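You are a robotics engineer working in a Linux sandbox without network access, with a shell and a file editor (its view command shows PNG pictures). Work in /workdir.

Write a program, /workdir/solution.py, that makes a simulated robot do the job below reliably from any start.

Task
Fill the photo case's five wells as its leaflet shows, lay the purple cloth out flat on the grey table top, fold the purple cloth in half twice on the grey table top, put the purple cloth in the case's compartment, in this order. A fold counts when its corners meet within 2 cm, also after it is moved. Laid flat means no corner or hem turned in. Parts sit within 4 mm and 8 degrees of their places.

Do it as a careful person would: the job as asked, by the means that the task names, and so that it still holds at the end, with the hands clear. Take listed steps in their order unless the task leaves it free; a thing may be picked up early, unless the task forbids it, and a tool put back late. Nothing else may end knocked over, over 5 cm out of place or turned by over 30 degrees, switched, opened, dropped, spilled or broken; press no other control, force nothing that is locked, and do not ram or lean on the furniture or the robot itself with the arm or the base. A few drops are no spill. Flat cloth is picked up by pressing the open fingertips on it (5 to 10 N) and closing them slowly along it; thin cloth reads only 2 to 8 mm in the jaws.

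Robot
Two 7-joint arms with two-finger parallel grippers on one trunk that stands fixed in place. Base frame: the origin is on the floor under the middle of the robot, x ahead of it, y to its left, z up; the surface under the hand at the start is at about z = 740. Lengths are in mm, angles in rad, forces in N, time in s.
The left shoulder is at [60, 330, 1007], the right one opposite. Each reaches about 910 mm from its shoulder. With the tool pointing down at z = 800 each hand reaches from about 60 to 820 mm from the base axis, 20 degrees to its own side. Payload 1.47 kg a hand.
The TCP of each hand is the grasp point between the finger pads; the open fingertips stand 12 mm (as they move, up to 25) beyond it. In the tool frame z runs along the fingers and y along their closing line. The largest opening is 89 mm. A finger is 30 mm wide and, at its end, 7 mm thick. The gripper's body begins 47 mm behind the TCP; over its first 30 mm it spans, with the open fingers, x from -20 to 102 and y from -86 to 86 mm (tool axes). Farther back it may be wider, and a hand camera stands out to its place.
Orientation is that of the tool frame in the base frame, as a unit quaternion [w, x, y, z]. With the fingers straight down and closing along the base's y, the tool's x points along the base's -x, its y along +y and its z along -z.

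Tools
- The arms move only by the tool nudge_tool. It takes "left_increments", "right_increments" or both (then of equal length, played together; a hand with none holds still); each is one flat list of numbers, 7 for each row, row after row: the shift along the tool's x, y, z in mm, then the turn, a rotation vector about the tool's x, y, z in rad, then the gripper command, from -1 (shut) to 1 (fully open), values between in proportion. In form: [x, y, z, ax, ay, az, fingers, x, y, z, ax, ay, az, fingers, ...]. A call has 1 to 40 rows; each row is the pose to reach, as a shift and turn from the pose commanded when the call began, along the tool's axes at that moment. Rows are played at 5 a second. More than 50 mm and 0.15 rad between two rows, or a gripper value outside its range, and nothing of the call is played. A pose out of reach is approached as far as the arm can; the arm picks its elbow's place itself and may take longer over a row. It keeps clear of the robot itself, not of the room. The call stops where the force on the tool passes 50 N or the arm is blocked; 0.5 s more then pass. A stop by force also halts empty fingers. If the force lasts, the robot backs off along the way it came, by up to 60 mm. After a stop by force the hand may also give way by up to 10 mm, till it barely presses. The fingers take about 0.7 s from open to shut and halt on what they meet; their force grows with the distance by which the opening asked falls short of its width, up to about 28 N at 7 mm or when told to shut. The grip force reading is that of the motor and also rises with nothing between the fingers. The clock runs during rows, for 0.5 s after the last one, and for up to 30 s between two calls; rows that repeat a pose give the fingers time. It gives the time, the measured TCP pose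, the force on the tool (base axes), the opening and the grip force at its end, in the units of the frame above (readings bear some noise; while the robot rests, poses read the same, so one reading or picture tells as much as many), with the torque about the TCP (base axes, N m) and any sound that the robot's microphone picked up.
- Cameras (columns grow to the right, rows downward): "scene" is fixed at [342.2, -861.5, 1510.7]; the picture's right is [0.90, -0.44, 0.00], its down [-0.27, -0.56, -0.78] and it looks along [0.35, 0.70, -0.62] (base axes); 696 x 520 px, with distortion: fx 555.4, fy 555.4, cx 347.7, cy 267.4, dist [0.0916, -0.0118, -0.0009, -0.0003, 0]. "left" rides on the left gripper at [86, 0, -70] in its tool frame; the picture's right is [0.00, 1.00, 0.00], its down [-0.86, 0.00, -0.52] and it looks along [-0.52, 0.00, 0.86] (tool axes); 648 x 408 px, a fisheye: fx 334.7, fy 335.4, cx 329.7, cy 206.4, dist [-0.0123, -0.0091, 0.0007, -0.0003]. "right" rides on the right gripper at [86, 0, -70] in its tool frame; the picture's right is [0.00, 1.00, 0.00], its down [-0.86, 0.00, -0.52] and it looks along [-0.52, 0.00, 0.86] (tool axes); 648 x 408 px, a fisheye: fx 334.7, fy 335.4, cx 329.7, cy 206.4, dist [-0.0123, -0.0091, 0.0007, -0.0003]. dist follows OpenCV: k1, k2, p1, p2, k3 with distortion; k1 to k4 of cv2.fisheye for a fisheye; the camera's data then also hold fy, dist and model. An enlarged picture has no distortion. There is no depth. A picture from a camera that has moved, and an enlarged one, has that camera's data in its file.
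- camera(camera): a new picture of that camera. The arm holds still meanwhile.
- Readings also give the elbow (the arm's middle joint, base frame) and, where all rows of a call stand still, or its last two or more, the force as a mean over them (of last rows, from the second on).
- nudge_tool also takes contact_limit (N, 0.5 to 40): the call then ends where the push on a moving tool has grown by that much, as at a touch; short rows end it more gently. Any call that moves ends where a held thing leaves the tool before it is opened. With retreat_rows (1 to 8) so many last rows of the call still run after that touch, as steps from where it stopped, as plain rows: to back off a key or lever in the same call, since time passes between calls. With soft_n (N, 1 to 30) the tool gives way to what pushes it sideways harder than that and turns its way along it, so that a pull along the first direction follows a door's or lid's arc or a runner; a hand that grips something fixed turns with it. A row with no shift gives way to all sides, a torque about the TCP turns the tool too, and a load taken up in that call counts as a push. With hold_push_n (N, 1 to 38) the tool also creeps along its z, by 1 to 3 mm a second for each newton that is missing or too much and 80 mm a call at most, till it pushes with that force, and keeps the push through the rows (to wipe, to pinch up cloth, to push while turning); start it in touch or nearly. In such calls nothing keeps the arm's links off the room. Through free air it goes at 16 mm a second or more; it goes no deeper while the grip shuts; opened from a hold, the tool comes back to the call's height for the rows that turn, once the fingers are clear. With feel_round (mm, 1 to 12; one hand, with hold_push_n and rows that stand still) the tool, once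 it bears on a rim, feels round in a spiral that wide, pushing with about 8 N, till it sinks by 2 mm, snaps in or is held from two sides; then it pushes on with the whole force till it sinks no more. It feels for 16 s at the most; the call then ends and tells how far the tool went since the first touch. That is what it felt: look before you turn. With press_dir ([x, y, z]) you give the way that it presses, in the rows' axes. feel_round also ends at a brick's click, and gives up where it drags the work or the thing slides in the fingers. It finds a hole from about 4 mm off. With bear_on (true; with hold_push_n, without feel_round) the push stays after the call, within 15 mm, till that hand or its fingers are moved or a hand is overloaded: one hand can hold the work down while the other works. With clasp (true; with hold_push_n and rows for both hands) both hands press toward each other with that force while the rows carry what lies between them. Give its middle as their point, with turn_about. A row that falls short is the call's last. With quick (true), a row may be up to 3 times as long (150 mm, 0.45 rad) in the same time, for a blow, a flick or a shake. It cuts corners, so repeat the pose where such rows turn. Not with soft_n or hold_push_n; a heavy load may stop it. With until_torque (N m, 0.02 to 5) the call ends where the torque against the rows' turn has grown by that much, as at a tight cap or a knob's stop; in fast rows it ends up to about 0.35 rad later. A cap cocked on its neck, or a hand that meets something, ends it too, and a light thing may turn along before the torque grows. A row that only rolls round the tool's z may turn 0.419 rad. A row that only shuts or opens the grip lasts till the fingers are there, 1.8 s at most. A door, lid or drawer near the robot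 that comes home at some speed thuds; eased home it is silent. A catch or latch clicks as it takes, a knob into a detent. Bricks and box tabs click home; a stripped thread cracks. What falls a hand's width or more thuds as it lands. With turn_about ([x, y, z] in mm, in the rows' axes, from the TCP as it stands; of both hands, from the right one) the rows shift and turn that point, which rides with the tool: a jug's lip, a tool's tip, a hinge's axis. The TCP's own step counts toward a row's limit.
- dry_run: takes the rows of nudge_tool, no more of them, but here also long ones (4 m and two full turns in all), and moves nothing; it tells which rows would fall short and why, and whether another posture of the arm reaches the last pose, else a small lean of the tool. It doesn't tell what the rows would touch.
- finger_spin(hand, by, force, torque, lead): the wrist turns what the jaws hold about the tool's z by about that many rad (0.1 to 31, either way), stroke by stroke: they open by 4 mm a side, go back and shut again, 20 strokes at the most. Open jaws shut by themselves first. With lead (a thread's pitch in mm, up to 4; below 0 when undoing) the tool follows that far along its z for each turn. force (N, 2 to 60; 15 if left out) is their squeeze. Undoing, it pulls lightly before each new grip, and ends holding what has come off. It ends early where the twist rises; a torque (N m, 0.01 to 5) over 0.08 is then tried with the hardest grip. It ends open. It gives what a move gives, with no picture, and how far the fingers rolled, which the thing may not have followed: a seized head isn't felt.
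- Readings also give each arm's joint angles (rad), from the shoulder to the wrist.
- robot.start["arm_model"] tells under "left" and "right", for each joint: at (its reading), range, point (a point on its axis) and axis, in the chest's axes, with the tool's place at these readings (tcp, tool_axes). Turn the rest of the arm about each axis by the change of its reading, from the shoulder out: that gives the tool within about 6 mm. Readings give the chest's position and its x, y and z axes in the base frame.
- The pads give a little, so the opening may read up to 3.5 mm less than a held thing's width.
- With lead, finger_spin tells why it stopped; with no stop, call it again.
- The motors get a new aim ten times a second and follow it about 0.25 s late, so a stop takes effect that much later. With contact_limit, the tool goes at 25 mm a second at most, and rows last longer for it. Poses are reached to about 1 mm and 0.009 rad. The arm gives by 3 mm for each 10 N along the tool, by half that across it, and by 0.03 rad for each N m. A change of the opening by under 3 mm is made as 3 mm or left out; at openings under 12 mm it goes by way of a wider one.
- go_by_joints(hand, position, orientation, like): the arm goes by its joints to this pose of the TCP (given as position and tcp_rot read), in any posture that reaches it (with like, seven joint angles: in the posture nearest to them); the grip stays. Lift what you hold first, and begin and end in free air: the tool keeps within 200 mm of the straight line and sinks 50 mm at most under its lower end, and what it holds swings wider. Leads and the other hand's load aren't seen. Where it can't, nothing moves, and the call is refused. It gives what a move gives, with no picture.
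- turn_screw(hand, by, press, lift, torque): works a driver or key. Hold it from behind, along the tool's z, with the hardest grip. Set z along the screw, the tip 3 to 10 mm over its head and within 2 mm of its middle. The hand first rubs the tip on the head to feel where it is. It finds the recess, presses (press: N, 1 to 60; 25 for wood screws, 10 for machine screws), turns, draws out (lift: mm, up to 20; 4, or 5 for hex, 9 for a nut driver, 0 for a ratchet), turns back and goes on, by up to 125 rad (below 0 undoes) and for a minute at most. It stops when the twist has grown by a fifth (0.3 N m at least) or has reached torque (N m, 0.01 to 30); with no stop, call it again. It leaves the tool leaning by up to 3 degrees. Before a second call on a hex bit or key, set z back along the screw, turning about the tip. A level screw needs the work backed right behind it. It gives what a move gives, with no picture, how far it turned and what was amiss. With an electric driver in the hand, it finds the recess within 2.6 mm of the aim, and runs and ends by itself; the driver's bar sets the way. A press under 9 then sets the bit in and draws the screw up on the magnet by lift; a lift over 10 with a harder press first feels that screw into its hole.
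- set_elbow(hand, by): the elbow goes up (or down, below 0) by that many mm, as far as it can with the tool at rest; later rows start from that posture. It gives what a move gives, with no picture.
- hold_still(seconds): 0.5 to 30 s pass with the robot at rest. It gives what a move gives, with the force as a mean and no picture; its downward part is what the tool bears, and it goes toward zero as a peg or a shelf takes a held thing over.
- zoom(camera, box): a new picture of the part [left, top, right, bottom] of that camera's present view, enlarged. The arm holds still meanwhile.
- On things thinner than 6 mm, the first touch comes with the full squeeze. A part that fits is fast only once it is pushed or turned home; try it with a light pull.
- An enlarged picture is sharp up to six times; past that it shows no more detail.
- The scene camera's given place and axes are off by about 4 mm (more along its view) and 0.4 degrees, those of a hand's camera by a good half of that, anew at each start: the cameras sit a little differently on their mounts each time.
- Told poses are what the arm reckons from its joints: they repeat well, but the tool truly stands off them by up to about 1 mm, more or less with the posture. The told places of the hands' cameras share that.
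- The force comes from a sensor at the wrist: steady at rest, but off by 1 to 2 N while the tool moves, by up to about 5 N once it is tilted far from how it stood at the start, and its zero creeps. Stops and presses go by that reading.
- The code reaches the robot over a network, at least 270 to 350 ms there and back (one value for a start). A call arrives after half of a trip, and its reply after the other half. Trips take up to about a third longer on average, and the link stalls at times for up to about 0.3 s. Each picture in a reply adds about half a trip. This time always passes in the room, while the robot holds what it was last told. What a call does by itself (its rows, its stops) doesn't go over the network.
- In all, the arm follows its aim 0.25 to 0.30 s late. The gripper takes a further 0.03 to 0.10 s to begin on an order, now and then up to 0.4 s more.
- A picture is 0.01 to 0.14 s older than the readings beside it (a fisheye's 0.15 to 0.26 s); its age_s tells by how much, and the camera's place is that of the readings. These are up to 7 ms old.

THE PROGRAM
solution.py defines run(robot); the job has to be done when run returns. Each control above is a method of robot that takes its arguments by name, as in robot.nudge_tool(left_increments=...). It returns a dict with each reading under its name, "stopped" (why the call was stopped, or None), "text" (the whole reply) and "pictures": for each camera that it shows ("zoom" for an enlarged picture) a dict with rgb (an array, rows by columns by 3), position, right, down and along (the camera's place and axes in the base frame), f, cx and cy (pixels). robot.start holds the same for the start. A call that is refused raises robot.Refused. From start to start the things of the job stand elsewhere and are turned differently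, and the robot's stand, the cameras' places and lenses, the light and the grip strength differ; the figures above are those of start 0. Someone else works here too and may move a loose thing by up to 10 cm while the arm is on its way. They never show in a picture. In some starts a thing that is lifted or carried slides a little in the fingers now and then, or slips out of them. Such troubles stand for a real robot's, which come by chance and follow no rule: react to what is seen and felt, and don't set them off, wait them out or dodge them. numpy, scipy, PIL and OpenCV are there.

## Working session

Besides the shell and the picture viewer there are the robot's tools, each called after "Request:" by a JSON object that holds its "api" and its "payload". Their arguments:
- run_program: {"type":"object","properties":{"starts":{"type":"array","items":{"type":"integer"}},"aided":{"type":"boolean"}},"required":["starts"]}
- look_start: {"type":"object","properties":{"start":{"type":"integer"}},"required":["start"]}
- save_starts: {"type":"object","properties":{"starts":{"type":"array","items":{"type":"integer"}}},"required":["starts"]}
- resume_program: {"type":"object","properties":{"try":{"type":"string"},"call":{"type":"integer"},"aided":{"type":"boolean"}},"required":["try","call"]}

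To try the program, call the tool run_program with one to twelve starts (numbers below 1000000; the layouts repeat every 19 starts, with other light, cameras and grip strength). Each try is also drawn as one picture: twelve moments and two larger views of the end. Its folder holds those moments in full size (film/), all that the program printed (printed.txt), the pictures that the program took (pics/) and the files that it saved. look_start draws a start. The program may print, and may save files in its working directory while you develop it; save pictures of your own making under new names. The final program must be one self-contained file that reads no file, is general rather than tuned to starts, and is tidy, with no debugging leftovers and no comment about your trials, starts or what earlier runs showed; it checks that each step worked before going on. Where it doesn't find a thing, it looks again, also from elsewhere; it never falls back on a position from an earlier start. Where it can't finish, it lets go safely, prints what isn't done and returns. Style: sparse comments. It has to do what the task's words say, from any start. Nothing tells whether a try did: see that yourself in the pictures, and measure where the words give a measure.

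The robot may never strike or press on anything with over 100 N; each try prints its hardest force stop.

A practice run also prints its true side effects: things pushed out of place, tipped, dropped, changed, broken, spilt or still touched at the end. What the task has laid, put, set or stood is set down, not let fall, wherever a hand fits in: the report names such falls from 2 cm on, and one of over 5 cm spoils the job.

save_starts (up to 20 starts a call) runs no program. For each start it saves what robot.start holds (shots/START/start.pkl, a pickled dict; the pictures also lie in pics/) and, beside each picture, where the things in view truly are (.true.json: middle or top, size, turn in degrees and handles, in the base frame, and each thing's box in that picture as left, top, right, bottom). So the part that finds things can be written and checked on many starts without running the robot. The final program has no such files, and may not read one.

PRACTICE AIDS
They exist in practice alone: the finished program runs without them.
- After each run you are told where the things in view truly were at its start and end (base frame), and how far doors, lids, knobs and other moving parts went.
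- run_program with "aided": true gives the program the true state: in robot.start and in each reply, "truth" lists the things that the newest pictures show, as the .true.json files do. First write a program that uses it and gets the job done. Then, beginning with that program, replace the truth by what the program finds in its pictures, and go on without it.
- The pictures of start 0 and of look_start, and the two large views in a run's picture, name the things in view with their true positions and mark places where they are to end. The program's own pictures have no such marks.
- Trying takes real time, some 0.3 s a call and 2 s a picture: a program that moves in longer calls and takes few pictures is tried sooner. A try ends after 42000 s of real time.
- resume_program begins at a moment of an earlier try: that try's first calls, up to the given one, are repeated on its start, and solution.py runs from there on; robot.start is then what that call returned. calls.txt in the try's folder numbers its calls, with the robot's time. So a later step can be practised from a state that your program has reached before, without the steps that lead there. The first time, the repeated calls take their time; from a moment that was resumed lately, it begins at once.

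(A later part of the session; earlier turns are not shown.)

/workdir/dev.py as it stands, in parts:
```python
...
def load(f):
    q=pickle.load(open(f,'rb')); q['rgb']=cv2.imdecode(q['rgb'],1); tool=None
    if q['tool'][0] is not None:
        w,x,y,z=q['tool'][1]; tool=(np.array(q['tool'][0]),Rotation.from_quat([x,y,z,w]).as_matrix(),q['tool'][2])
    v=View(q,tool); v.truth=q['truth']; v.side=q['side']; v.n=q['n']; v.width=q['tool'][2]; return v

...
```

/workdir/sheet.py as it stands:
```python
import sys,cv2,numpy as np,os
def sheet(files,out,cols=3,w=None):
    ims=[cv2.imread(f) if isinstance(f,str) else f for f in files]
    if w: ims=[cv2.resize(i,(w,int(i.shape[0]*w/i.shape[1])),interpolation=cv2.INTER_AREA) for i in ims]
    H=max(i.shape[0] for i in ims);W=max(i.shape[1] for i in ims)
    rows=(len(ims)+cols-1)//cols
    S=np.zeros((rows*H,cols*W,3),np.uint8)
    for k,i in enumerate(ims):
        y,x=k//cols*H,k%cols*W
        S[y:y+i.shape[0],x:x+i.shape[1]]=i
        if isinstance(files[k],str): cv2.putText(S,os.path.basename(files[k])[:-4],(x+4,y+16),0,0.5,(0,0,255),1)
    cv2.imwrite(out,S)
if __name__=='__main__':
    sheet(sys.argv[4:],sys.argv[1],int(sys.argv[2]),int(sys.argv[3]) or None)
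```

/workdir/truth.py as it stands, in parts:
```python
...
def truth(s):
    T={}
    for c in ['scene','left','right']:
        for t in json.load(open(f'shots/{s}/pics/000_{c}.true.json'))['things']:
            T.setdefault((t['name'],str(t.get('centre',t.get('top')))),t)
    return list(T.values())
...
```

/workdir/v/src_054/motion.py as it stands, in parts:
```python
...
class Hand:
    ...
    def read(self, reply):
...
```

```bash
cd /workdir && cat story.py && python3 story.py '055*'; cat ed.py; cat v/list.txt | head -50
```

```text
"""one line per survey: story.py GLOB"""
import re,glob,sys,numpy as np
for d in sorted(glob.glob('runs/'+sys.argv[1])):
    print('==',d); act=''; n=t=0; T=open(d+'/log.txt').read().split('\n'); out=[]
    for i,l in enumerate(T):
        m=re.match(r'\[(\d+)\].*real=[\d.]+/(\d+)',l)
        if m: n,t=int(m[1]),int(m[2])//60
        if 'left the tool' in l or 'leaves the tool' in l: act+='!slip'
        if l.startswith('  neat'): act+=l.split()[1][0]+l.split()[2]+'°'
        if l.startswith('  span'): act+='(%d)'%float(l.split()[1])
        if l.startswith('  iron'): act+='i' if 'True' in l else 'x'
        if l.startswith('  diagonals'): act+='d'
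        if l.startswith('  BITE'): act+=' '.join(l.split()[1:4])
        if l.startswith('  PIC'): act+='<'+' '.join(l.split()[1:])+'>'
        if l.startswith('  snag'): act+='!snag'
        if 'REARRANGE' in l: act+='!RE'
        if l.startswith('PHASE'): act+={'PHASE fold the cloth':'F1','PHASE fold the cloth again':'F2','PHASE again':'AGAIN','PHASE smooth':'F1s'}.get(l,'STOW' if 'put' in l else '')
        if l.startswith(('  pinched','  lifted','  scooped')) and act.startswith(('F2','STOW')) or l.startswith('  w ') and act.startswith('F2'): act+=l.split(None,1)[1].replace(' ','')
        if l.startswith(('SUCCESS','STOPPED')): out.append(l)
        if l.startswith('survey'):
            sh=float(l.split(']')[1].split()[0]); c=T[i+1]; C=np.array(eval(c[8:c.index(']]')+2])); D=eval(c[c.index(' d ')+3:])
            s=f'{n}/{t}m {act} {sh:.0f}'
            if sh>85: s+=' z'+','.join(str(z-741) for z in C[:,2])+f' {D[4]},{D[5]}'
            elif act.startswith('F1'): s+=f' pairs{sorted(D)[:2]}'
            elif act.startswith(('F2','STOW')): s+=f' max{max(D)}'
            out.append(s); act=''
    print(' | '.join(out))
== runs/055_start123
7/0m  23 | 23/5m s0°(210) 64 | 40/7m s90°(202) 93 z0,3,0,2 387,397 | 55/8m ii 89 z0,2,-2,-32 402,386 | 69/10m s0° 102 z0,0,0,0 482,472 | 72/10m  102 z0,0,0,0 482,472 | 88/12m dF1 52 | 138/18m F29 13.2 2.8<102 2.8 18 False>14 14.0 2.8<113 2.8 17 False>9 14.0 11.6<124 11.6 35 False> 48 max339 | 158/22m AGAINd90°(313) 48 | 176/25m d0°(195) 80 | 191/29m s0°(271) 80 | 206/32m s0°(285) 78 | 224/35m s0°(302) 80 | 242/39m s0°(289) 80 | 259/42m s0°(238) 91 z1,0,0,0 442,414 | 275/45m s0° 103 z0,0,0,4 483,478 | 291/47m dF1 52 | 315/52m F214 14.8 2.4<305 2.4 3 True>[2.4,3.6] 26 max33 | 333/54m STOW[2.8] 26 max17 | SUCCESS | 355/58m AGAIN 29 | 371/62m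 s0°(147) 41 | 387/66m s0°(218) 47 | 404/69m s0°(203) 48 | 420/71m d0°(243) 83 | STOPPED CAP
== runs/055_start124
6/0m  19 | 23/4m s0°(309) 29 | 41/7m s0°(366) 61 | 59/9m s0°(295) 75 | 76/12m s0°(226) 74 | 91/14m s0°(294) 94 z3,0,15,5 461,461 | 106/16m s0°(290) 99 z0,4,8,5 481,468 | 120/18m s0° 101 z0,9,9,0 482,476 | 123/18m  101 z0,9,9,0 482,476 | 138/20m dF1 51 | 163/25m F29 15.5 13.2<153 13.2 17 True>[12.5,2.8] 30 max116 | 180/28m AGAIN 35 | 195/31m s0°(320) 83 | 212/34m s0°(264) 85 z0,3,0,0 381,452 | 228/37m s0°(317) 76 | 245/41m s0°(265) 77 | 260/44m s0°(238) 88 z10,6,4,8 439,398 | 275/47m s0° 101 z3,1,8,12 481,468 | 290/49m dF1 51 | 326/58m F29 14.8 2.5<305 2.5 19 False>14 16.0 5.2<316 5.2 16 True>[5.2,2.0] 29 max96 | 343/61m AGAIN 39 | 358/64m s0°(192) 72 | 374/67m s0°(297) 75 | 390/69m s0°(322) 78 | 407/71m s0°(195) 87 z3,8,0,13 355,457 | STOPPED CAP
== runs/055_start125
6/0m  25 | 22/4m s0°(253) 74 | 37/6m s0°(112) 44 | 53/9m d0°(253) 40 | 69/11m s0°(329) 39 | 82/13m d0°!slip 37 | 92/14m !slip 36 | 110/16m s0°(291) 40 | 126/19m s105°(300) 98 z2,0,0,0 491,460 | 129/19m  98 z2,0,0,0 491,460 | 140/19m d 99 z1,0,0,0 476,486 | 155/22m F1 50 pairs[6, 7] | 179/26m F214 15.7 2.3<170 2.3 9 True>[2.0,2.3] 26 max35 | 195/29m AGAIN 30 | 212/34m s0°(269) 44 | 227/38m s0°(279) 47 | 247/42m d0°(299) 47 | 265/46m s0°(329) 50 | 282/49m s0°(299) 75 | 299/52m s0°(337) 80 | 314/56m s0°(278) 78 | 330/59m s0°(303) 80 | 345/62m s0°(187) 98 z6,1,14,22 474,441 | 353/63m i 101 z7,4,14,23 474,460 | 367/65m dF1 51 | STOPPED CAP
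== runs/055_start127
6/0m  22 | 23/4m s0°(233) 63 | 40/6m s105°(220) 81 | 56/8m s0°(302) 102 z0,0,0,0 486,477 | 60/8m  102 z0,0,0,0 486,477 | 71/9m d 101 z0,0,0,0 476,487 | 86/11m F1 51 pairs[2, 3] | 111/14m F29 14.3 2.9<101 2.9 9 True>[2.9,3.5] 26 max50 | 129/15m STOW[3.3] 26 max43 | SUCCESS | 149/18m AGAIN 27 | 166/22m s0°(189) 36 | 183/27m s0°(276) 56 | 199/30m s105°(305) 98 z4,15,0,12 468,469 | 215/32m dF1 51 | 266/42m F214 12.3 2.0<230 2.0 45 False>9 12.8 2.0<241 2.0 44 False>9 13.2 2.0<252 2.0 55 False> 45 max342 | 286/45m AGAINd0°(309) 50 | 302/48m s105°(163) 91 z0,13,2,3 470,377 | 320/49m iii 93 z-1,13,1,0 474,374 | 334/52m s0° 100 z0,14,13,12 476,466 | 351/54m dF1 51 | 403/64m F29 14.3 12.3<367 12.3 33 False>14 14.7 8.8<378 8.8 28 False>14 14.1 11.2<389 11.2 38 False> 47 max339 | 420/67m AGAINd0°(319) 89 z0,-1,1,7 438,427 | 437/69m s0°(314) 88 z0,0,10,8 441,416 | 454/71m s0°(304) 87 z0,-1,10,8 435,413 | STOPPED CAP
== runs/055_start129
6/0m  26 | 23/5m s0°(196) 68 | 39/7m s0°!slip(283) 24 | 57/10m d0°(271) 30 | 76/13m s0°(309) 44 | 94/16m d0°(200) 55 | 112/17m  32 | 130/21m s0°(251) 75 | 149/24m s165°(304) 96 z8,0,0,0 481,464 | 162/25m ii 96 z7,0,0,-18 478,457 | 177/28m s0° 101 z7,0,0,1 481,479 | 181/28m  101 z7,0,0,1 481,479 | 197/30m dF1 51 | 247/40m F214 15.6 11.6<212 11.6 29 False>14 16.8 11.6<223 11.6 29 False>14 15.2 3.2<234 3.2 30 False> 47 max307 | 265/44m AGAINd0°(324) 50 | 281/48m d0°(288) 46 | 298/52m s0°(200) 56 | 314/55m s165°(246) 78 | 329/58m s0°(214) 81 | 345/61m s165°(305) 92 z0,9,9,7 480,405 | 359/64m s0° 101 z1,22,4,20 486,446 | 368/64m i 102 z1,21,4,8 487,459 | 382/66m dF1 51 | 401/68m F2 47 max327 | 418/71m AGAINd0°(294) 46 | STOPPED CAP
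== runs/055_start130
6/0m  20 | 23/4m s0°(133) 42 | 38/6m s0°(272) 91 z0,16,0,0 426,422 | 51/7m ii 91 z0,16,0,0 426,424 | 66/9m s0° 99 z0,20,0,0 465,457 | 81/10m ii 101 z0,21,0,0 481,458 | 96/12m s0° 101 z0,20,0,0 482,460 | 105/12m i 101 z0,14,0,0 482,470 | 108/12m  101 z0,14,0,0 482,470 | 123/14m dF1 51 | 160/20m F214 14.5 2.8<139 2.5 20 False>9 12.8 4.0<150 4.0 4 True>[4.0,4.0] 25 max20 | 178/22m STOW[3.2] 26 max24 | SUCCESS | 200/26m AGAIN 40 | 217/30m s0°(294) 44 | 234/34m s0°(274) 50 | 251/37m s0°(308) 53 | 268/40m d0°(323) 60 | 285/44m s0°(299) 62 | 298/45m d0° 61 | 313/48m s0°(260) 74 | 329/51m s0°(231) 83 | 345/54m s0° 99 z1,5,0,0 477,475 | 361/56m s0°(295) 101 z9,16,0,0 479,476 | 377/59m dF1 51 | 402/64m F214 14.0 4.8<392 4.8 8 True>[4.5,2.8] 26 max26 | 422/66m STOW[3.2] 26 max18 | SUCCESS | 442/69m AGAIN 27 | 459/71m s0°(87) 42 | STOPPED CAP
== runs/055_start132
6/0m  23 | 22/4m s0°(246) 60 | 37/7m s0°(258) 70 | 54/8m s90°(305) 100 z0,0,0,12 487,472 | 57/9m  100 z0,0,0,12 487,472 | 71/9m d 100 z0,0,0,11 478,485 | 86/11m F1 50 pairs[2, 12] | 109/14m F214 14.1 2.7<100 2.7 4 True>[2.7,2.1] 25 max19 | 129/16m STOW[3.6] 26 max19 | SUCCESS | 149/18m AGAIN 32 | 166/22m s0°(195) 48 | 182/26m s90°(252) 82 | 197/29m s0°(271) 100 z2,0,0,14 484,443 | 205/29m i 100 z2,0,0,14 484,429 | 220/32m s0°(309) 101 z3,0,0,14 482,442 | 228/32m i 101 z3,0,0,14 482,447 | 244/34m s0°(290) 101 z3,0,0,13 483,448 | 261/37m dF1 50 | 279/39m F2 45 max348 | 298/43m AGAINd0°(302) 39 | 312/45m d0° 39 | 329/48m s0°(313) 39 | 344/52m d0°!slip 39 | 361/55m  35 | 377/59m s90°!slip 37 | 394/63m d0°(338) 44 | 410/66m s0°(252) 68 | 425/68m s0°!slip(282) 75 | 440/70m s90°(301) 90 z17,3,29,2 443,408 | 455/71m s0°(296) 96 z14,10,0,0 475,452 | STOPPED CAP
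== runs/055_start133
6/0m  25 | 19/2m s0°!slip 26 | 34/6m d0°(250) 63 | 50/8m s105°(287) 40 | 66/11m d0°(252) 49 | 84/14m s0°(355) 41 | 102/16m d0°(303) 39 | 117/18m  33 | 135/22m s0°(365) 54 | 155/26m s0°(264) 50 | 172/29m d90°(226) 70 | 189/33m s0°(279) 93 z33,14,0,17 442,438 | 205/35m s0°(315) 97 z6,13,0,0 475,446 | 219/36m ii 97 z6,16,0,0 476,457 | 236/39m s0°(310) 101 z5,17,6,2 479,473 | 239/39m  101 z5,17,6,2 479,473 | 253/41m dF1 51 | 303/53m F29 14.7 2.1<268 2.1 24 False>!slip9 15.6 14.4<279 2.1 29 False>9 16.5 2.7<290 2.7 25 False> 48 max322 | 351/64m F214 14.7 2.7<316 2.7 27 False>9 14.4 2.7<327 2.7 27 False>9 15.9 2.7<338 2.7 22 False> 48 max326 | STOPPED CAP
== runs/055_start134
7/0m  22 | 23/5m s0°(174) 48 | 39/7m s90°(197) 81 | 56/9m s0°(285) 92 z0,6,-28,0 472,458 | 70/10m ii 86 z0,6,-70,-11 431,472 | 85/12m s0°(290) 96 z0,4,-2,0 483,463 | 100/14m s0°(307) 100 z0,25,0,0 488,455 | 103/14m  100 z0,25,0,0 488,455 | 115/14m d 99 z0,12,0,0 477,478 | 130/16m F1 50 pairs[4, 16] | 181/26m F214 15.6 1.9<145 1.9 40 False>14 13.2 1.9<156 1.9 30 False>9 14.8 1.9<167 1.9 30 False> 44 max314 | 198/29m AGAINd0°(313) 54 | 214/32m s0°(327) 89 z0,0,0,3 446,428 | 230/35m s0°(328) 88 z1,16,0,3 433,433 | 247/37m s0° 88 z6,15,0,2 433,430 | 262/39m s0° 88 z5,14,0,2 435,432 | 280/42m O0°(305) 91 z5,14,4,8 447,414 | 289/43m i 92 z5,11,4,9 448,420 | 305/46m s0°(278) 89 z4,5,3,6 429,416 | 320/48m s0° 101 z7,11,16,13 474,455 | 329/49m i 101 z7,11,16,10 474,465 | 340/50m d 101 z8,9,16,10 465,477 | 356/52m F1 50 pairs[14, 25] | 405/61m F29 12.4 1.9<373 1.9 12 False>14 12.4 1.9<384 1.9 13 False>9 13.9 2.9<395 2.9 16 True>[2.9,1.6] 26 max92 | 425/64m AGAIN 22 | 443/68m s0°(175) 21 | 459/71m d0°(175) 23 | STOPPED CAP
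== runs/055_start136
14/0m  21 | 28/2m s0°!slip 22 | 43/6m d0°(206) 73 | 58/8m s0°(302) 77 | 74/10m s0°(195) 79 | 90/12m s0°(300) 102 z13,9,1,2 479,481 | 105/14m s0° 102 z12,3,2,4 482,482 | 109/14m  102 z12,3,2,4 482,482 | 124/16m dF1 51 | 149/20m F214 15.0 3.1<139 3.1 7 True>[3.1,2.8] 26 max36 | 167/23m STOW[2.1] 26 max16 | SUCCESS | 187/26m AGAIN 34 | 202/31m s0°(302) 44 | 219/35m s0°(294) 41 | 235/39m d180°(148) 44 | 251/44m s0°(305) 26 | 266/49m d0°(100) 32 | 283/53m  24 | 295/55m s0°!slip 22 | 310/60m d0°(105) 25 | 329/64m s0°(108) 20 | 348/69m d0°(105) 21 | STOPPED CAP
== runs/055_start137
6/0m  22 | 23/5m s0°(239) 62 | 38/7m s0°(236) 66 | 54/10m d0°(299) 86 z0,10,0,0 433,437 | 71/12m s0°(314) 87 z0,6,0,0 424,431 | 87/13m s0°(320) 88 z0,7,0,0 425,436 | 102/15m s0° 88 z0,7,0,0 423,436 | 117/17m O0° 91 z1,17,0,1 449,454 | 126/17m i 102 z5,0,0,1 484,483 | 130/17m  101 z5,0,0,1 484,483 | 148/20m dF1 50 | 167/23m F2 49 max346 | 191/28m F2!slip14 15.8 14.8<181 3.2 3 True>[3.2,2.9] 25 max23 | 211/29m STOW[3.2] 26 max15 | SUCCESS | 231/33m AGAIN 30 | 248/38m s0°(197) 38 | 266/42m s0°(324) 40 | 286/47m d0°(245) 35 | 302/51m s0°(234) 69 | 317/54m s0°(304) 99 z0,0,0,23 474,460 | 326/54m i 100 z0,0,0,16 474,479 | 343/57m dF1 50 | 361/60m F2 48 max340 | 379/63m F2 48 max340 | 404/67m F29 16.9 6.8<394 3.6 13 True>[3.6,2.9] 25 max26 | 424/69m STOW[3.2] 26 max27 | SUCCESS | 439/70m AGAIN 26 | STOPPED CAP
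== runs/055_start138
6/0m  23 | 23/5m s0°(206) 53 | 38/7m s0°(188) 59 | 55/10m s0°(215) 68 | 71/12m s0°(274) 75 | 86/14m s180°(295) 88 z10,17,15,12 440,431 | 101/16m s0°(288) 98 z0,2,0,0 482,478 | 117/19m s0°(293) 94 z0,0,0,0 475,457 | 126/19m i 96 z0,0,0,0 474,466 | 142/22m s0°(303) 95 z0,0,1,0 478,435 | 158/26m s0°(292) 91 z0,0,2,1 477,414 | 168/26m i 96 z5,0,6,1 479,437 | 183/29m O0° 88 z3,13,39,2 422,425 | 200/32m s0°(312) 84 | 216/36m s0°(318) 81 | 233/39m s0°(269) 81 | 249/42m s0° 99 z10,7,-1,0 483,467 | 253/42m  99 z10,7,-1,0 483,467 | 264/43m d 97 z11,8,0,1 466,484 | 278/45m F1 50 pairs[5, 16] | 297/48m F2 48 max344 | 331/57m F214 15.2 4.4<310 3.2 18 False>9 16.3 3.2<321 3.2 6 True>[3.2,3.2] 25 max44 | 351/59m STOW[3.2] 26 max12 | SUCCESS | 371/63m AGAIN 35 | 387/65m s0°(215) 60 | 403/68m s0°(325) 60 | 419/71m d0°(320) 49 | STOPPED CAP
def sub(f,a,b,n=1):
    f=f if '/' in f else f'/workdir/src/{f}.py'
    s=open(f).read(); assert a in s,(f,a); open(f,'w').write(s.replace(a,b) if n==0 else s.replace(a,b,n))
def cut(f,a,b,new):
    """replace from a up to (not including) b; b None = end"""
    f=f if '/' in f else f'/workdir/src/{f}.py'
    s=open(f).read(); i=s.index(a); j=len(s) if b is None else s.index(b,i+1); open(f,'w').write(s[:i]+new+s[j:])
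55_123:97 55_123:102 2.8 18 False
55_123:108 55_123:113 2.8 17 False
55_123:119 55_123:124 11.6 35 False
55_123:300 55_123:305 2.4 3 True
55_124:148 55_124:153 13.2 17 True
55_124:300 55_124:305 2.5 19 False
55_124:311 55_124:316 5.2 16 True
55_125:165 55_125:170 2.3 9 True
55_125:377 55_125:382 2.9 36 False
55_125:388 55_125:393 3.2 40 False
55_125:399 55_125:404 11.5 43 False
55_127:96 55_127:101 2.9 9 True
55_127:225 55_127:230 2.0 45 False
55_127:236 55_127:241 2.0 44 False
55_127:247 55_127:252 2.0 55 False
55_127:362 55_127:367 12.3 33 False
55_127:373 55_127:378 8.8 28 False
55_127:384 55_127:389 11.2 38 False
55_129:207 55_129:212 11.6 29 False
55_129:218 55_129:223 11.6 29 False
55_129:229 55_129:234 3.2 30 False
55_130:134 55_130:139 2.5 20 False
55_130:145 55_130:150 4.0 4 True
55_130:387 55_130:392 4.8 8 True
55_132:95 55_132:100 2.7 4 True
55_133:263 55_133:268 2.1 24 False
55_133:274 55_133:279 2.1 29 False
55_133:285 55_133:290 2.7 25 False
55_133:311 55_133:316 2.7 27 False
55_133:322 55_133:327 2.7 27 False
55_133:333 55_133:338 2.7 22 False
55_133:359 55_133:364 2.1 16 False
55_133:370 55_133:375 2.7 19 False
55_133:381 55_133:386 2.7 19 False
55_134:140 55_134:145 1.9 40 False
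55_134:151 55_134:156 1.9 30 False
55_134:162 55_134:167 1.9 30 False
55_134:368 55_134:373 1.9 12 False
55_134:379 55_134:384 1.9 13 False
55_134:390 55_134:395 2.9 16 True
55_136:134 55_136:139 3.1 7 True
55_137:176 55_137:181 3.2 3 True
55_137:389 55_137:394 3.6 13 True
55_138:305 55_138:310 3.2 18 False
55_138:316 55_138:321 3.2 6 True
```

```bash
cd /workdir && cat src/room.py && cat v/pack.py v/pack2.py v/bites.py v/notch.py surveys.py show.py fake.py
```

```text
# ---------------------------------------------------------------- what stands where

WELL_PLAY = 1.0


class Room:
    def __init__(self, robot):
        self.robot = robot
        self.table = self.case = self.board = self.leaflet = self.heap = None
        self.cloth = self.overview = None
        self.wells, self.parts = {}, {}
        self.sightings, self.false_leads = [], []

    def survey(self):
        robot, left, right = self.robot, self.robot.left, self.robot.right
        for x, y in ((480, -230), (420, -160), (550, -300)):
            robot.follow({left: [(*left.vantage(at([x, y + 490], TABLE_Z), 590, 90, -18), MAX_OPENING)],
                          right: [(*right.vantage(at([x, y], TABLE_Z), 590, 270, -26, 26), MAX_OPENING)]})
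            views = [robot.look(left), robot.look(right)]
            for hand, view in zip((left, right), views):
                hand.cast = view.cast = colour_cast(view)
            self.table = find_table(*views)
            if self.take_in(views) and self.heap:
                return
        raise GiveUp("the case or the cloth was not found")

    def take_in(self, views):
        case, heap = find_case(views[-1], self.table), find_heap(views, self.table)
        if heap is not None:
            self.cloth, self.heap = heap.mean(0), Prism(heap, TABLE_Z + 55)
        if case is not None:
            self.case, self.board, self.overview = case, find_board(views[-1], self.table), views[-1]
            known = [thing for thing in (self.case, self.board, self.heap) if thing]
            self.leaflet = find_leaflet(views[-1], self.table, known) or self.leaflet
            say("  room", self.table.centre, case.centre, case.yaw, self.cloth)
        return case is not None

    def look_for_case(self):
        robot, hand = self.robot, self.robot.right
        for yaw in (270, 180, 90):
            target = at(np.minimum(self.case.centre, [550, -180]), TABLE_Z)
            robot.travel(hand, *hand.vantage(target, 560, yaw, -24, 24))
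            if self.take_in([robot.look(hand)]):
                return
        raise GiveUp("the case was not found")

    def check_case(self, view):
        """Look for the case anew unless the picture shows it where it was."""
        case = find_case(view, self.table)
        if case is None or np.abs(case.corners() - self.case.corners()).max() > 15:
            self.robot.rearrange({})
            self.look_for_case()

    def compartment(self):
        return Box(self.case.point(COMPARTMENT_AT), self.case.yaw, *COMPARTMENT_SIZE)

    def foam(self):
        return Box(self.case.point(FOAM_AT), self.case.yaw, *FOAM_SIZE)

    def well_view(self, yaw, distance=290, along=0):
        hand, target = self.robot.right, at(self.case.point(np.add(FOAM_AT, [0, along])), CASE_TOP)
        yaw += bearing(target - hand.shoulder)
        self.robot.travel(hand, *hand.vantage(target, distance, yaw, -12 if distance > 250 else 0, 20))
        return self.robot.zoom(hand, target, 0.42 * distance)

    def measure_wells(self, first_yaw):
        """Find the wells, give each its part by width, and learn how the right camera sits."""
        kinds = sorted(KINDS, key=lambda kind: -kind.radius)
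        views = [self.well_view(first_yaw)]
        wells = find_wells(views[0], self.foam())
        if wells is None or np.abs(wells[:, 2] - [kind.radius + WELL_PLAY for kind in kinds]).max() > 2:
            return False
        wells[:, 2] = [kind.radius + WELL_PLAY for kind in kinds]
        views += [self.well_view(*pose) for pose in ((-70, 180, -50), (-160,), (-250,), (-250, 180, 50))]
        mount, places, seen = calibrate(views, wells)
        say("  calibrated", mount, seen * 100)
        if seen > 0.8:
            self.robot.right.mount = mount
            self.overview.remount(mount)
            self.case = find_case(self.overview, self.table) or self.case
            self.wells = dict(zip(kinds, self.case.local(places)))
        return seen > 0.8

    def well(self, kind):
        return self.case.point(self.wells[kind])

    def ground(self, xy):
        if self.case.gap(xy) < 0:
            return CASE_FLOOR if self.compartment().gap(xy) < 0 else CASE_TOP
        return BOARD_TOP if self.board and self.board.gap(xy) < 0 else TABLE_Z

    def look_for_parts(self, kinds, attempt):
        """Note roughly where those parts are; each attempt looks from another place."""
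        robot, hand = self.robot, self.robot.right
        corner = self.table.centre - self.table.half
        shift, yaw = (((240, 220), 270), ((240, 260), 180), ((200, 180), 90), ((300, 420), 270))[attempt % 4]
        robot.travel(hand, *hand.vantage(at(corner + shift, TABLE_Z), 480, yaw, -15, 20), MAX_OPENING)
        robot.untangle(hand)
        view = robot.look(hand)
        self.parts = {kind: part for kind, part in self.parts.items() if kind not in kinds}

        def allowed(grid):
            free = (self.table.gap(grid) < (15 if attempt < 2 else 90)) & (grid[..., 0] < corner[0] + 450)
            free &= np.linalg.norm(grid - hand.shoulder[:2], axis=-1) < 730
            if self.leaflet:
                free &= self.leaflet.gap(grid) > 20
            return free & (self.case.gap(grid) > 0) if attempt == 0 else free

        self.sightings = [part for part in spot_parts(view, kinds, allowed, self.ground) if part.score > 0.12]
        self.parts.update({kind: leads[0] for kind in kinds if (leads := self.leads(kind))})
        for kind in kinds: say("  spotted", kind.name, [(p.centre[:2].round().tolist(), round(p.score * 100)) for p in self.leads(kind)])  # dev

    def leads(self, kind):
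        """The sightings of that kind, the most promising first."""
        def promise(part):
            def here(others):
                return [other for other in others if norm((other.centre - part.centre)[:2]) < 24]

            rival = any(other.score > part.score for other in here(self.sightings))
            refuted = sum(other.kind is kind for other in here(self.false_leads))
            return part.score - 0.15 * rival - 0.25 * refuted - 0.3 * (self.foam().gap(part.centre) < 10)

        return sorted((part for part in self.sightings if part.kind is kind), key=promise, reverse=True)

    def furniture(self):
        return [thing for thing in (self.case, self.board, self.leaflet) if thing]

    def obstacles(self):
        case = self.case
        walls = [Box(case.point(middle), case.yaw, *size, CASE_TOP) for middle, size in CASE_BLOCKS]
        neighbour = Box(self.table.centre - [0, TABLE_SIZE[1] + 10], 0, *TABLE_SIZE, TABLE_Z + 70)
        stand = [Box(hand.shoulder, 0, 150, 150, hand.shoulder[2] + 80) for hand in self.robot.hands]
        return walls + self.furniture()[1:] + stand + [neighbour, Box([0, 0], 0, 380, 940, TABLE_Z + 20)]

    def clearance(self, hand, position, rot, opening, skip=None):
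        """How far the gripper and the wrist stay from what stands on the table, and from its top but for the fingertips."""
        things = self.obstacles() + [part for kind, part in self.parts.items() if kind is not skip]
        local = gripper_points(round(opening))
        points = np.vstack([position + local @ rot.T, hand.shoulder + Posture(hand, position, rot).wrist])
        height = points[:, 2] - TABLE_Z + np.r_[np.where(local[:, 2] > -20, 12, 0), 0]
        gaps = np.min([height] + [thing.distance(points) for thing in things], axis=0)
        return float(min(gaps[:-1].min(), gaps[-1] - 75))
"""packet corners in the lay's frame (along, across, z)"""
exec(open('dev.py').read())
import re
for d in sorted(sum((glob.glob('runs/'+g) for g in sys.argv[1].split(',')),[])):
    L=open(d+'/log.txt').read().split('\n'); ph=''
    for i,l in enumerate(L):
        if l.startswith('PHASE'): ph=l; seen=[]
        if l.startswith('  way') and 'fold the cloth' in ph: goal=float(l.split('->')[1].split(']')[1].split()[0]); sp=re.findall(r"\('[lr]', ?(\[.*?\])",l); a0=float(l.split('->')[0].split()[-1])
        if l.startswith('   true') and ph.endswith('cloth again'): seen.append(np.array(eval(l[8:l.index(']]')+2])))
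        if l.startswith('survey') and (ph.endswith('cloth again') or 'put' in ph or 'tidy' in ph):
            c=L[i+1]; C=np.array(eval(c[8:c.index(']]')+2])); D=eval(c[c.index(' d ')+3:])
            if max(D)>70: continue
            mid=np.array(eval(l[7:l.index(']')+1])); n=int(L[i-1][1:L[i-1].index(']')])
            if ph.endswith('again'):
                S=seen[0]; order=np.argsort(S[:,:2]@heading(a0)); side=np.sign((C[:,:2].mean(0)-mid)@heading(goal+90)); ax=np.array([-heading(goal),side*heading(goal+90)])
            else:
                o=unit(C[:,:2].mean(0)-mid); ax=np.array([heading(bearing(o)+45*side),heading(bearing(o)-45*side)])
            loc=(C[:,:2]-mid)@ax.T; ob=next((x for x in L[i:i+14] if x.startswith('  oblong')),'')
            print(d[5:],n,ph[6:9],'max',max(D),' '.join(f"c{k}({loc[k,0]:.0f},{loc[k,1]:.0f},{C[k,2]-741})" for k in order[::-1]),re.sub(r'(\.\d)\d+',r'\1',ob))
"""packet corners relative to the hem hand's fingertips: before the last step and after release"""
exec(open('dev.py').read())
import re
for d in sorted(sum((glob.glob('runs/'+g) for g in sys.argv[1].split(',')),[])):
    L=open(d+'/log.txt').read().split('\n'); ph=''
    for i,l in enumerate(L):
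        if l.startswith('PHASE'): ph=l; seen=[]
        if not ph.endswith(sys.argv[2]): continue
        if l.startswith('  way'): goal=float(l.split('->')[1].split(']')[1].split()[0]); end=np.array(eval(l.split('->')[1].split(']')[0]+']')); a0=float(l.split('->')[0].split()[-1]); leans=l[l.rindex('[['):]
        if l.startswith('   true'): seen.append(np.array(eval(l[8:l.index(']]')+2])))
        if l.startswith('  w '): w=l
        if l.startswith('survey') and len(seen)>1:
            c=L[i+1]; C=np.array(eval(c[8:c.index(']]')+2])); D=eval(c[c.index(' d ')+3:]); n=int(L[i-1][1:L[i-1].index(']')])
            if max(D)>70 and ph.endswith('again'): continue
            order=np.argsort(seen[0][:,:2]@heading(a0))[::-1]; ax=np.array([-heading(goal),heading(goal+90)])
            print(d[5:],n,w,leans.replace(' ',''))
            for X,o in ((seen[-1],36),(C,0)):
                loc=(X[:,:2]-end)@ax.T; print('      ',' '.join(f"c{k}({loc[k,0]-o:4.0f},{loc[k,1]:4.0f},{X[k,2]-741:2d})" for k in order))
exec(open('dev.py').read())
import re
for d in sorted(sum((glob.glob('runs/'+g) for g in sys.argv[1].split(',')),[])):
    L=open(d+'/log.txt').read().split('\n'); first=True
    for i,l in enumerate(L):
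        if l.startswith('PHASE'): first=True
        if l.startswith('  TUNNEL') and first:
            first=False; n=int(l.split()[2]); v=load(f'{d}/pk/{n:03d}.pkl'); pos,rot,w=v.tool
            j=next((j for j in range(i,min(i+14,len(L))) if L[j].startswith('  PIC')),None)
            if j is None: print(d[5:],n,'no bite',l); continue
            b=next(x for x in L[i:j] if x.startswith('  BITE')); g=next(x for x in L[i:j] if 'hold_push' in x); t=next(x for x in L[i:j] if 'contact_limit' in x)
            out=unit(rot[:2,0]); lean=np.degrees(np.arcsin(rot[:2,2]@out))
            P=np.array(eval(re.search(r' [LR](\[.*?\])',g)[1])); tip=P+25*rot[:,2]
            U=np.arange(-20,60,.5); pr=likeness(v.tone(at(tip[:2]+U[:,None]*out,745)),'sheen')>.6; hem=U[pr].max() if pr.any() else -99
            C=np.array(v.truth['purple cloth']['own_corners'])[:,:2]; lat=np.sort((C-tip[:2])@left_of(out))
            print(d[5:],n,v.side[0],'lean %3.0f'%lean,'hem %2.0f'%hem,'lat',lat.round(),b.split()[1:],re.search(r'F\[.*?\]',g)[0],re.search(r'F\[.*?\]',t)[0],'z',P[2],L[j].split()[2:])
exec(open('dev.py').read())
ims=[]
for a in sys.argv[1:]:
    r,n=a.split(':'); r,s=r.split('_'); v=load(f'runs/{int(r):03d}_start{s}/pk/{int(n):03d}.pkl'); pos,rot,w=v.tool
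    tip=pos+tip_length(20)*rot[:,2]; out=unit(rot[:2,0]); U,V=np.arange(60,-40,-.5),np.arange(-60,60,.5)
    P=at(tip[:2]+U[:,None,None]*out+V[None,:,None]*left_of(out),741)
    im=cv2.remap(v.rgb[:,:,::-1].copy(),np.float32(v.project(P)),None,cv2.INTER_LINEAR); im=np.uint8(255*(im/255)**0.55)
    t=v.tone(P); m=np.uint8(255*np.nan_to_num(np.clip((t[...,0]*.5-t[...,1])/0.6,0,1)))
    cv2.putText(im,a[3:]+f' h{tip[2]-740:.0f}',(2,12),0,.45,(0,0,255),1); ims.append(np.vstack([im,cv2.merge([m]*3)]))
while len(ims)%8: ims.append(ims[0]*0)
cv2.imwrite('v/a.png',np.vstack([np.hstack(ims[i:i+8]) for i in range(0,len(ims),8)]))
"""surveys.py RUNGLOB size [first last]: one row per start"""
exec(open('dev.py').read())
rows=[]; S=int(sys.argv[2]); sl=slice(*map(int,sys.argv[3:5])) if len(sys.argv)>4 else slice(int(sys.argv[3]),None) if len(sys.argv)>3 else slice(None)
for d in sorted(sum((glob.glob(f'runs/{g}') for g in sys.argv[1].split(',')),[]),key=lambda d:(d[5:8],int(d.split('start')[-1]))):
    ims=[]; L=open(d+'/log.txt').read().split('\n')
    for a,l in zip(L,L[1:]):
        if not l.startswith('survey'): continue
        v=load(f"{d}/pk/{int(a[1:a.index(']')]):03d}.pkl")
        c=v.on_plane(v.size/2,742)[:2]; r=max(norm(v.on_plane(v.size*[0,.5],742)[:2]-c),150)
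        g=np.linspace(r,-r,2*S); P=at(np.dstack(np.meshgrid(c[0]+g,c[1]+g,indexing='ij')),742)
        im=cv2.remap(v.rgb[:,:,::-1].copy(),np.float32(v.project(P)),None,cv2.INTER_LINEAR); im=np.uint8(255*(im/255)**0.8)
        if 'purple cloth' in v.truth:
            for q in v.truth['purple cloth']['own_corners']: cv2.circle(im,(int(S-(q[1]-c[1])/r*S),int(S-(q[0]-c[0])/r*S)),4,(0,255,0),-1)
        im=cv2.resize(im,(S,S),interpolation=cv2.INTER_AREA); cv2.putText(im,f"{d.split('start')[-1]}:{v.n}",(2,12),0,.45,(0,0,255),1); ims.append(im)
    rows.append(ims[sl])
n=max(map(len,rows)); rows=[r+[np.zeros((S,S,3),np.uint8)]*(n-len(r)) for r in rows]
cv2.imwrite('v/a.png',np.hstack([np.vstack(r) for r in rows]) if len(rows)>n else np.vstack([np.hstack(r) for r in rows]))
"""show.py cols width RUN_start:n ..."""
import sys,pickle,cv2,numpy as np
from sheet import sheet
ims=[]
for a in sys.argv[3:]:
    r,n=a.split(':'); r,s=r.split('_'); q=pickle.load(open(f'runs/{int(r):03d}_start{s}/pk/{int(n):03d}.pkl','rb'))
    im=cv2.imdecode(q['rgb'],1)[:,:,::-1].copy(); cv2.putText(im,a,(5,24),0,.8,(0,0,255),2); ims.append(im)
sheet(ims,'v/a.png',int(sys.argv[1]),int(sys.argv[2]))
"""offline planner test with a fake robot and synthetic cloth"""
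exec(open("/workdir/lay.py").read().split("if _"+"_name")[0])
import time
class Poly:
    """a view that shows a purple polygon"""
    def __init__(s,pts): s.p=np.array(pts,float)
    def tone(s,P):
        inside=Prism(s.p,0).gap(P)<0
        return np.where(inside[...,None],[0.3,-0.5,-0.5],[0,0,0])
def setup(n):
    T=truth(n)
    class Api: start=pickle.load(open(f'/workdir/shots/{n}/start.pkl','rb'))
    b=Robot(Api); room=Room(b)
    room.table=Box(T['grey table top']['top'],0,797,920); c=T['orange photo case']
    room.case=Box(c['centre'],bearing(np.subtract(T["case's compartment"]['top'],c['centre'])),336,216,766)
    for k,t in T.items():
        if 'leaflet' in k: room.leaflet=Box(t['centre'],t['yaw'],*t['size'][:2],1010)
    for k,y in zip(KINDS,(-70,-35,0,35,70)): room.parts[k]=Part(k,at(room.case.point([-90,y]),752+k.height/2),UP)
    return b,room
class F(Folder):
    def pinch(s,grasp,route,shape=None,closing=0): s.got=(grasp,route); return False
    scoop=touch=pinch_doubled=pinch
def spy(f):
    old=f.planner.best_way
    def bw(*a,**k): f.way=old(*a,**k); return f.way
    f.planner.best_way=bw
def sil(box): return Silhouette(Poly(box.corners()),box.centre,742)
def heap(n):
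    s=[s for s in pickle.load(open('v/set.pkl','rb')) if s['k']==0 and int(s['d'].split('start')[1])%19==n][-1]
    v=load(f"{s['d']}/pk/{s['n']:03d}.pkl"); first=[load(g) for g in sorted(glob.glob(s['d']+'/pk/*.pkl'))[:2]]; v.cast=colour_cast([g for g in first if g.side==v.side][0])
    print('  true',s['C'][[1,0],:2].round().tolist()); return Silhouette(v,s['c'],742)
if __name__=='__main__':
  for n in map(int,sys.argv[1:]):
    b,room=setup(n); f=F(b,room); spy(f); print('== layout',n,'comp',room.compartment().centre.round(),round(room.case.yaw),'brink',round(room.table.centre[0]-398),'left',round(room.table.centre[1]+460)); t=time.time()
    box=Box(truth(n)['purple cloth']['centre'],20,190,170)
    for i in range(3):
        f.hems=(lambda sh,ins,a=f.way[2]+180*(i==1): [(d+5*(abs(wrap(bearing(sp[1][0]-sp[0][0])-90-a))>45),sp) for d,sp in Folder.hems(f,sh,ins)]) if i else f.hems
        if not f.spread(sil(box) if i else heap(n),0,False,18): print('NO SPREAD'); break
        box=Box(f.way[1]-150*heading(f.way[2]),f.way[2],340,340)
    for sg in (1,-1):
        if not f.square_up(Silhouette(Poly(box.corners()+sg*8*np.outer([1,1,-1,-1],box.axes[0])),box.centre,742)): print('NO SQUARE')
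    if not f.fold(sil(box),True): print('NO FOLD1'); continue
    box=Box(f.way[1]-70*heading(f.way[2]),f.way[2],168,340)
    f.ahead=f.way[2]
    if not f.fold(sil(box),False): print('NO FOLD2'); continue
    box=Box(f.way[1]-70*heading(f.way[2]),f.way[2],165,168); f.ahead=f.way[2]
    b.rearrange=lambda g:0; room.look_for_case=lambda:0
    if not f.stow(sil(box)): print('NO STOW')
    print('  %.1fs'%(time.time()-t))
```

```bash
cd /workdir && cat exp.py; cat v/e51.py 2>/dev/null | head -60; cat v/x_bite.py | head -70; python3 - <<'E'
exec(open('dev.py').read())
v=load('runs/055_start132/pk/100.pkl'); print(v.truth['purple cloth'])
E
python3 show.py 4 400 55_132:95 55_132:100 55_123:97 55_123:102 55_129:207 55_129:212 55_134:140 55_134:145 55_130:134 55_130:139 55_138:305 55_138:310
```

```text
exec(open('/workdir/dev.py').read())
def variant():
    L=open('/workdir/v/queue').read().split('\n'); open('/workdir/v/queue','w').write('\n'.join(L[1:])); say('VARIANT',L[0]); return eval(L[0])
def tcp(xy,h,rot,w=0): return at(xy,740+h+14*abs(rot[2,0]))-tip_length(w)*rot[:,2]
def pinch2(b,T,w,F=8,step=7):
    b.follow({h:[(tcp(p,70,R,w),R,w)] for h,(p,R) in T.items()},settle=0)
    b.follow({h:[(tcp(p,z,R,w),R,w) for z in (30,10,4,1,-1)] for h,(p,R) in T.items()},speed=150)
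    b.play({h:[(h.pos,h.rot,o) for o in list(np.linspace(w,16,5))+[0,0]] for h in T},hold_push_n=F)
def closeup(b,h): return b.zoom(h,h.pos+25*h.rot[:,2],55)
def overview(b,c,r=230):
    L,R=b.left,b.right; y=bearing(L.rot[:,1])-90; y=np.clip(round((y%360)/90)*90,90,270)
    p,Q=cam_pose(at(c-30*heading(y),1150),y,-15)
    b.follow({L:[(p,Q,89)],R:[([400,-230,950],tool_axes(bearing(R.rot[:,1])-90),None)]}); b.zoom(L,at(c,740),r); return b.api.cloth()

def draglay(b,hands,ends,rots,d,hang,extra,h1=4,speed=150,pics=()):
    """ends: xy of tips when laid"""
    prof=[(hang+extra,hang+20),(hang+extra-50,hang-25),(hang-30,hang-35),(0,h1)]
    P={h:[(tcp(ends[h]-d*s,z,rots[h]),rots[h],None) for s,z in prof] for h in hands}
    b.follow({h:[(h.pos+[0,0,hang+20],None,None),P[h][0]] for h in hands},speed=speed,settle=3); b.api.cloth()
    for h in pics: b.look(h)
    b.follow({h:P[h][1:] for h in hands},speed=speed,settle=0); b.api.cloth()
exec(open('/workdir/v/head.py').read())
def go():
    V=variant(); f.ahead=V.get('nose',330)
    L.mount[:3]=V.get('mount',[-0.6,2.5,-0.3])
    s=f.survey(TABLE_Z+3)
    def parts(s):
        cr=min(s.edges,key=lambda e:abs(wrap(facing(e)-f.ahead))); hem=max(s.edges,key=lambda e:abs(wrap(facing(e)-f.ahead)))
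        return cr,hem,heading(facing(hem)+180)
    cr,hem,n=parts(s); rep('before')
    if V['d']:
        p=s.inside_middle(cr,V.get('at',45))
        g,route=f.stroke(p,p+V['d']*n,[facing(cr)+90],V.get('sw',80)); h=g.hands[0]
        f.touch(g,route,None)
        b.play({h:[(h.pos+q*at(V['d']*n,0),h.rot,g.opening) for q in ramp(np.arange(9),3,7)]},hold_push_n=V.get('SF',4))
        rep('slid'); f.release([h],g.opening); s=f.survey(TABLE_Z+3); cr,hem,n=parts(s); rep('after')
        b.zoom(L,at(hem.mean(0),742),60)
    spots=[s.inside_middle(hem,V.get('inset',18)),s.inside_middle(cr,22)]
    leans0=Planner.leans
    def leans(self,hand,tip,yaw,roll,opening,before):
        for c,p in leans0(self,hand,tip,yaw,roll,opening,before):
            if before or norm(tip[:2]-spots[0])>1 or p.rot[:2,2]@n>V.get('lean',0.15): yield c,p
    Planner.leans=leans
    grasps=[g for a in bearing(n)+np.array([90,-90]) for g in f.planner.grasps(a,48,[(xy,a) for xy in spots])]
    sheet=Sheet(norm(spots[0]-spots[1]),150,95,12,SLANT)
    def frames(grasp,end,goal):
        span=min(grasp.span,sheet.span-2)
        return [grasp.start,grasp.frame(grasp.middle,grasp.ahead,sheet.top,span),*sheet.carry(grasp,grasp.middle,grasp.ahead,end,goal,span),*sheet.lay(grasp,end,goal)]
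    g,end,goal,route=f.planner.best_way([(0,g) for g in grasps],sheet,f.lure_packet,frames)
    B,A=g.hands; W=V.get('W',80); pB,rB,_=route[B][0]; pB=pB+(tip_length(48)-tip_length(W))*rB[:,2]
    f.approach({A:(route[A][0][0]+HOVER*UP,route[A][0][1],48),B:(pB+HOVER*UP,rB,W)},None)
    b.follow({A:[(route[A][0][0]-2*UP,None,None)],B:[(pB+25*UP-at(30*n,0),None,None)]},speed=25,settle=0,contact_limit=5)
    f.gather([A],48,0); say('A',A.width); x.cloth(); p=A.pos
    def pic(): b.zoom(B,at(hem.mean(0)+10*n,750),70)
    pic()
    for z in V['lift']: b.move(A,p+z*UP,speed=60); x.cloth(); pic()
    b.follow({B:[(pB+45*UP-at(30*n,0),None,None),(pB+45*UP,None,None)]})
    b.move(B,pB-2*UP,speed=25,settle=0,contact_limit=5); pic()
    for ws in ([W]*3+[*np.arange(W-8,30,-8)],[28,20,0,0]):
        w0=B.opening; b.play({B:[(B.pos-(tip_length(max(w,16))-tip_length(w0))*rB[:,2],B.rot,w) for w in ws]},hold_push_n=V.get('F',6)); pic()
    say('pinched',[h.width for h in route]); x.cloth()
    f.carry(route,1,2); b.look(B)
    if V.get('lay',1):
        f.ahead,room.cloth=goal,end-75*heading(goal)
        f.lay(route,2,32); rep('laid'); s=f.survey(TABLE_Z+9); f.is_packet(s)

Spy.cap=68*60
VARS=dict(A=(48,16,13),B=(48,10,10),C=(43,0,10),D=(48,0,10))
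def _bite(self,hand,opening):
    _,least,rise=VARS[self.var]; b=self.robot
    self.gather([hand],opening,least=least); w=hand.width; z=hand.pos[2]
    b.play({hand:[(hand.pos+rise*min(1,(k+1)/2)*UP,hand.rot,least if k<3 else 0) for k in range(7)]})
    say('  BITE',self.var,w,hand.width,hand.pos[2]-z)
Folder.bite=_bite
_pinch0=Folder.pinch
def _pinch(self,grasp,route,shape=None,double=False):
    global THIN_RIDGE
    if not double: return _pinch0(self,grasp,route,shape)
    THIN_RIDGE=0; b=self.robot
    if not _pinch0(self,grasp,route,shape,True): return False
    h=grasp.hands[0]; b.zoom(h,h.fingertips()-18*UP,55); say('  PIC',Spy.me.n); Spy.me.cloth()
    if self.real and h.width>2.45: return True
    self.unpinch(grasp,route,False); return False
Folder.pinch=_pinch
def _work(self):
    x=Spy.me; f=self.folder; f.chance=np.random.default_rng(x.no)
    self.room.survey(); self.done=1; self.packer.make_room()
    s=f.survey(); k=x.no
    while 1:
        s=self.lay_flat(s); say('PHASE fold the cloth'); f.fold(s,True); s=f.survey(745)
        while f.is_strip(s):
            f.var='ABCD'[k%4]; k+=1; f.W2=VARS[f.var][0]; f.real=time.time()-x.t0>52*60
            say('PHASE fold the cloth again'); f.fold(s,False); s=f.survey(747)
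            if s.share<0.33:
                f.is_packet(s); say('PHASE put'); f.stow(s); s=f.survey(754); say('SUCCESS',f.is_stowed(s)); return
            for _ in range(2):
                say('PHASE smooth'); ok=f.smooth_strip(s); s=f.survey(745)
                if not ok: say('NO SMOOTH')
                if not ok or f.is_strip(s): break
        say('PHASE again')
Job.work=_work
{'name': 'purple cloth', 'centre': [475.0, 103.0, 752.0], 'corners': [[348.0, 209.0, 744.0], [425.0, -55.0, 753.0], [590.0, -15.0, 741.0], [507.0, 266.0, 741.0]], 'top_z': 801.0, 'own_corners': [[590.0, -15.0, 741.0], [587.0, -18.0, 741.0], [507.0, 266.0, 741.0], [508.0, 264.0, 752.0]], 'lies_open': 0.42}
```

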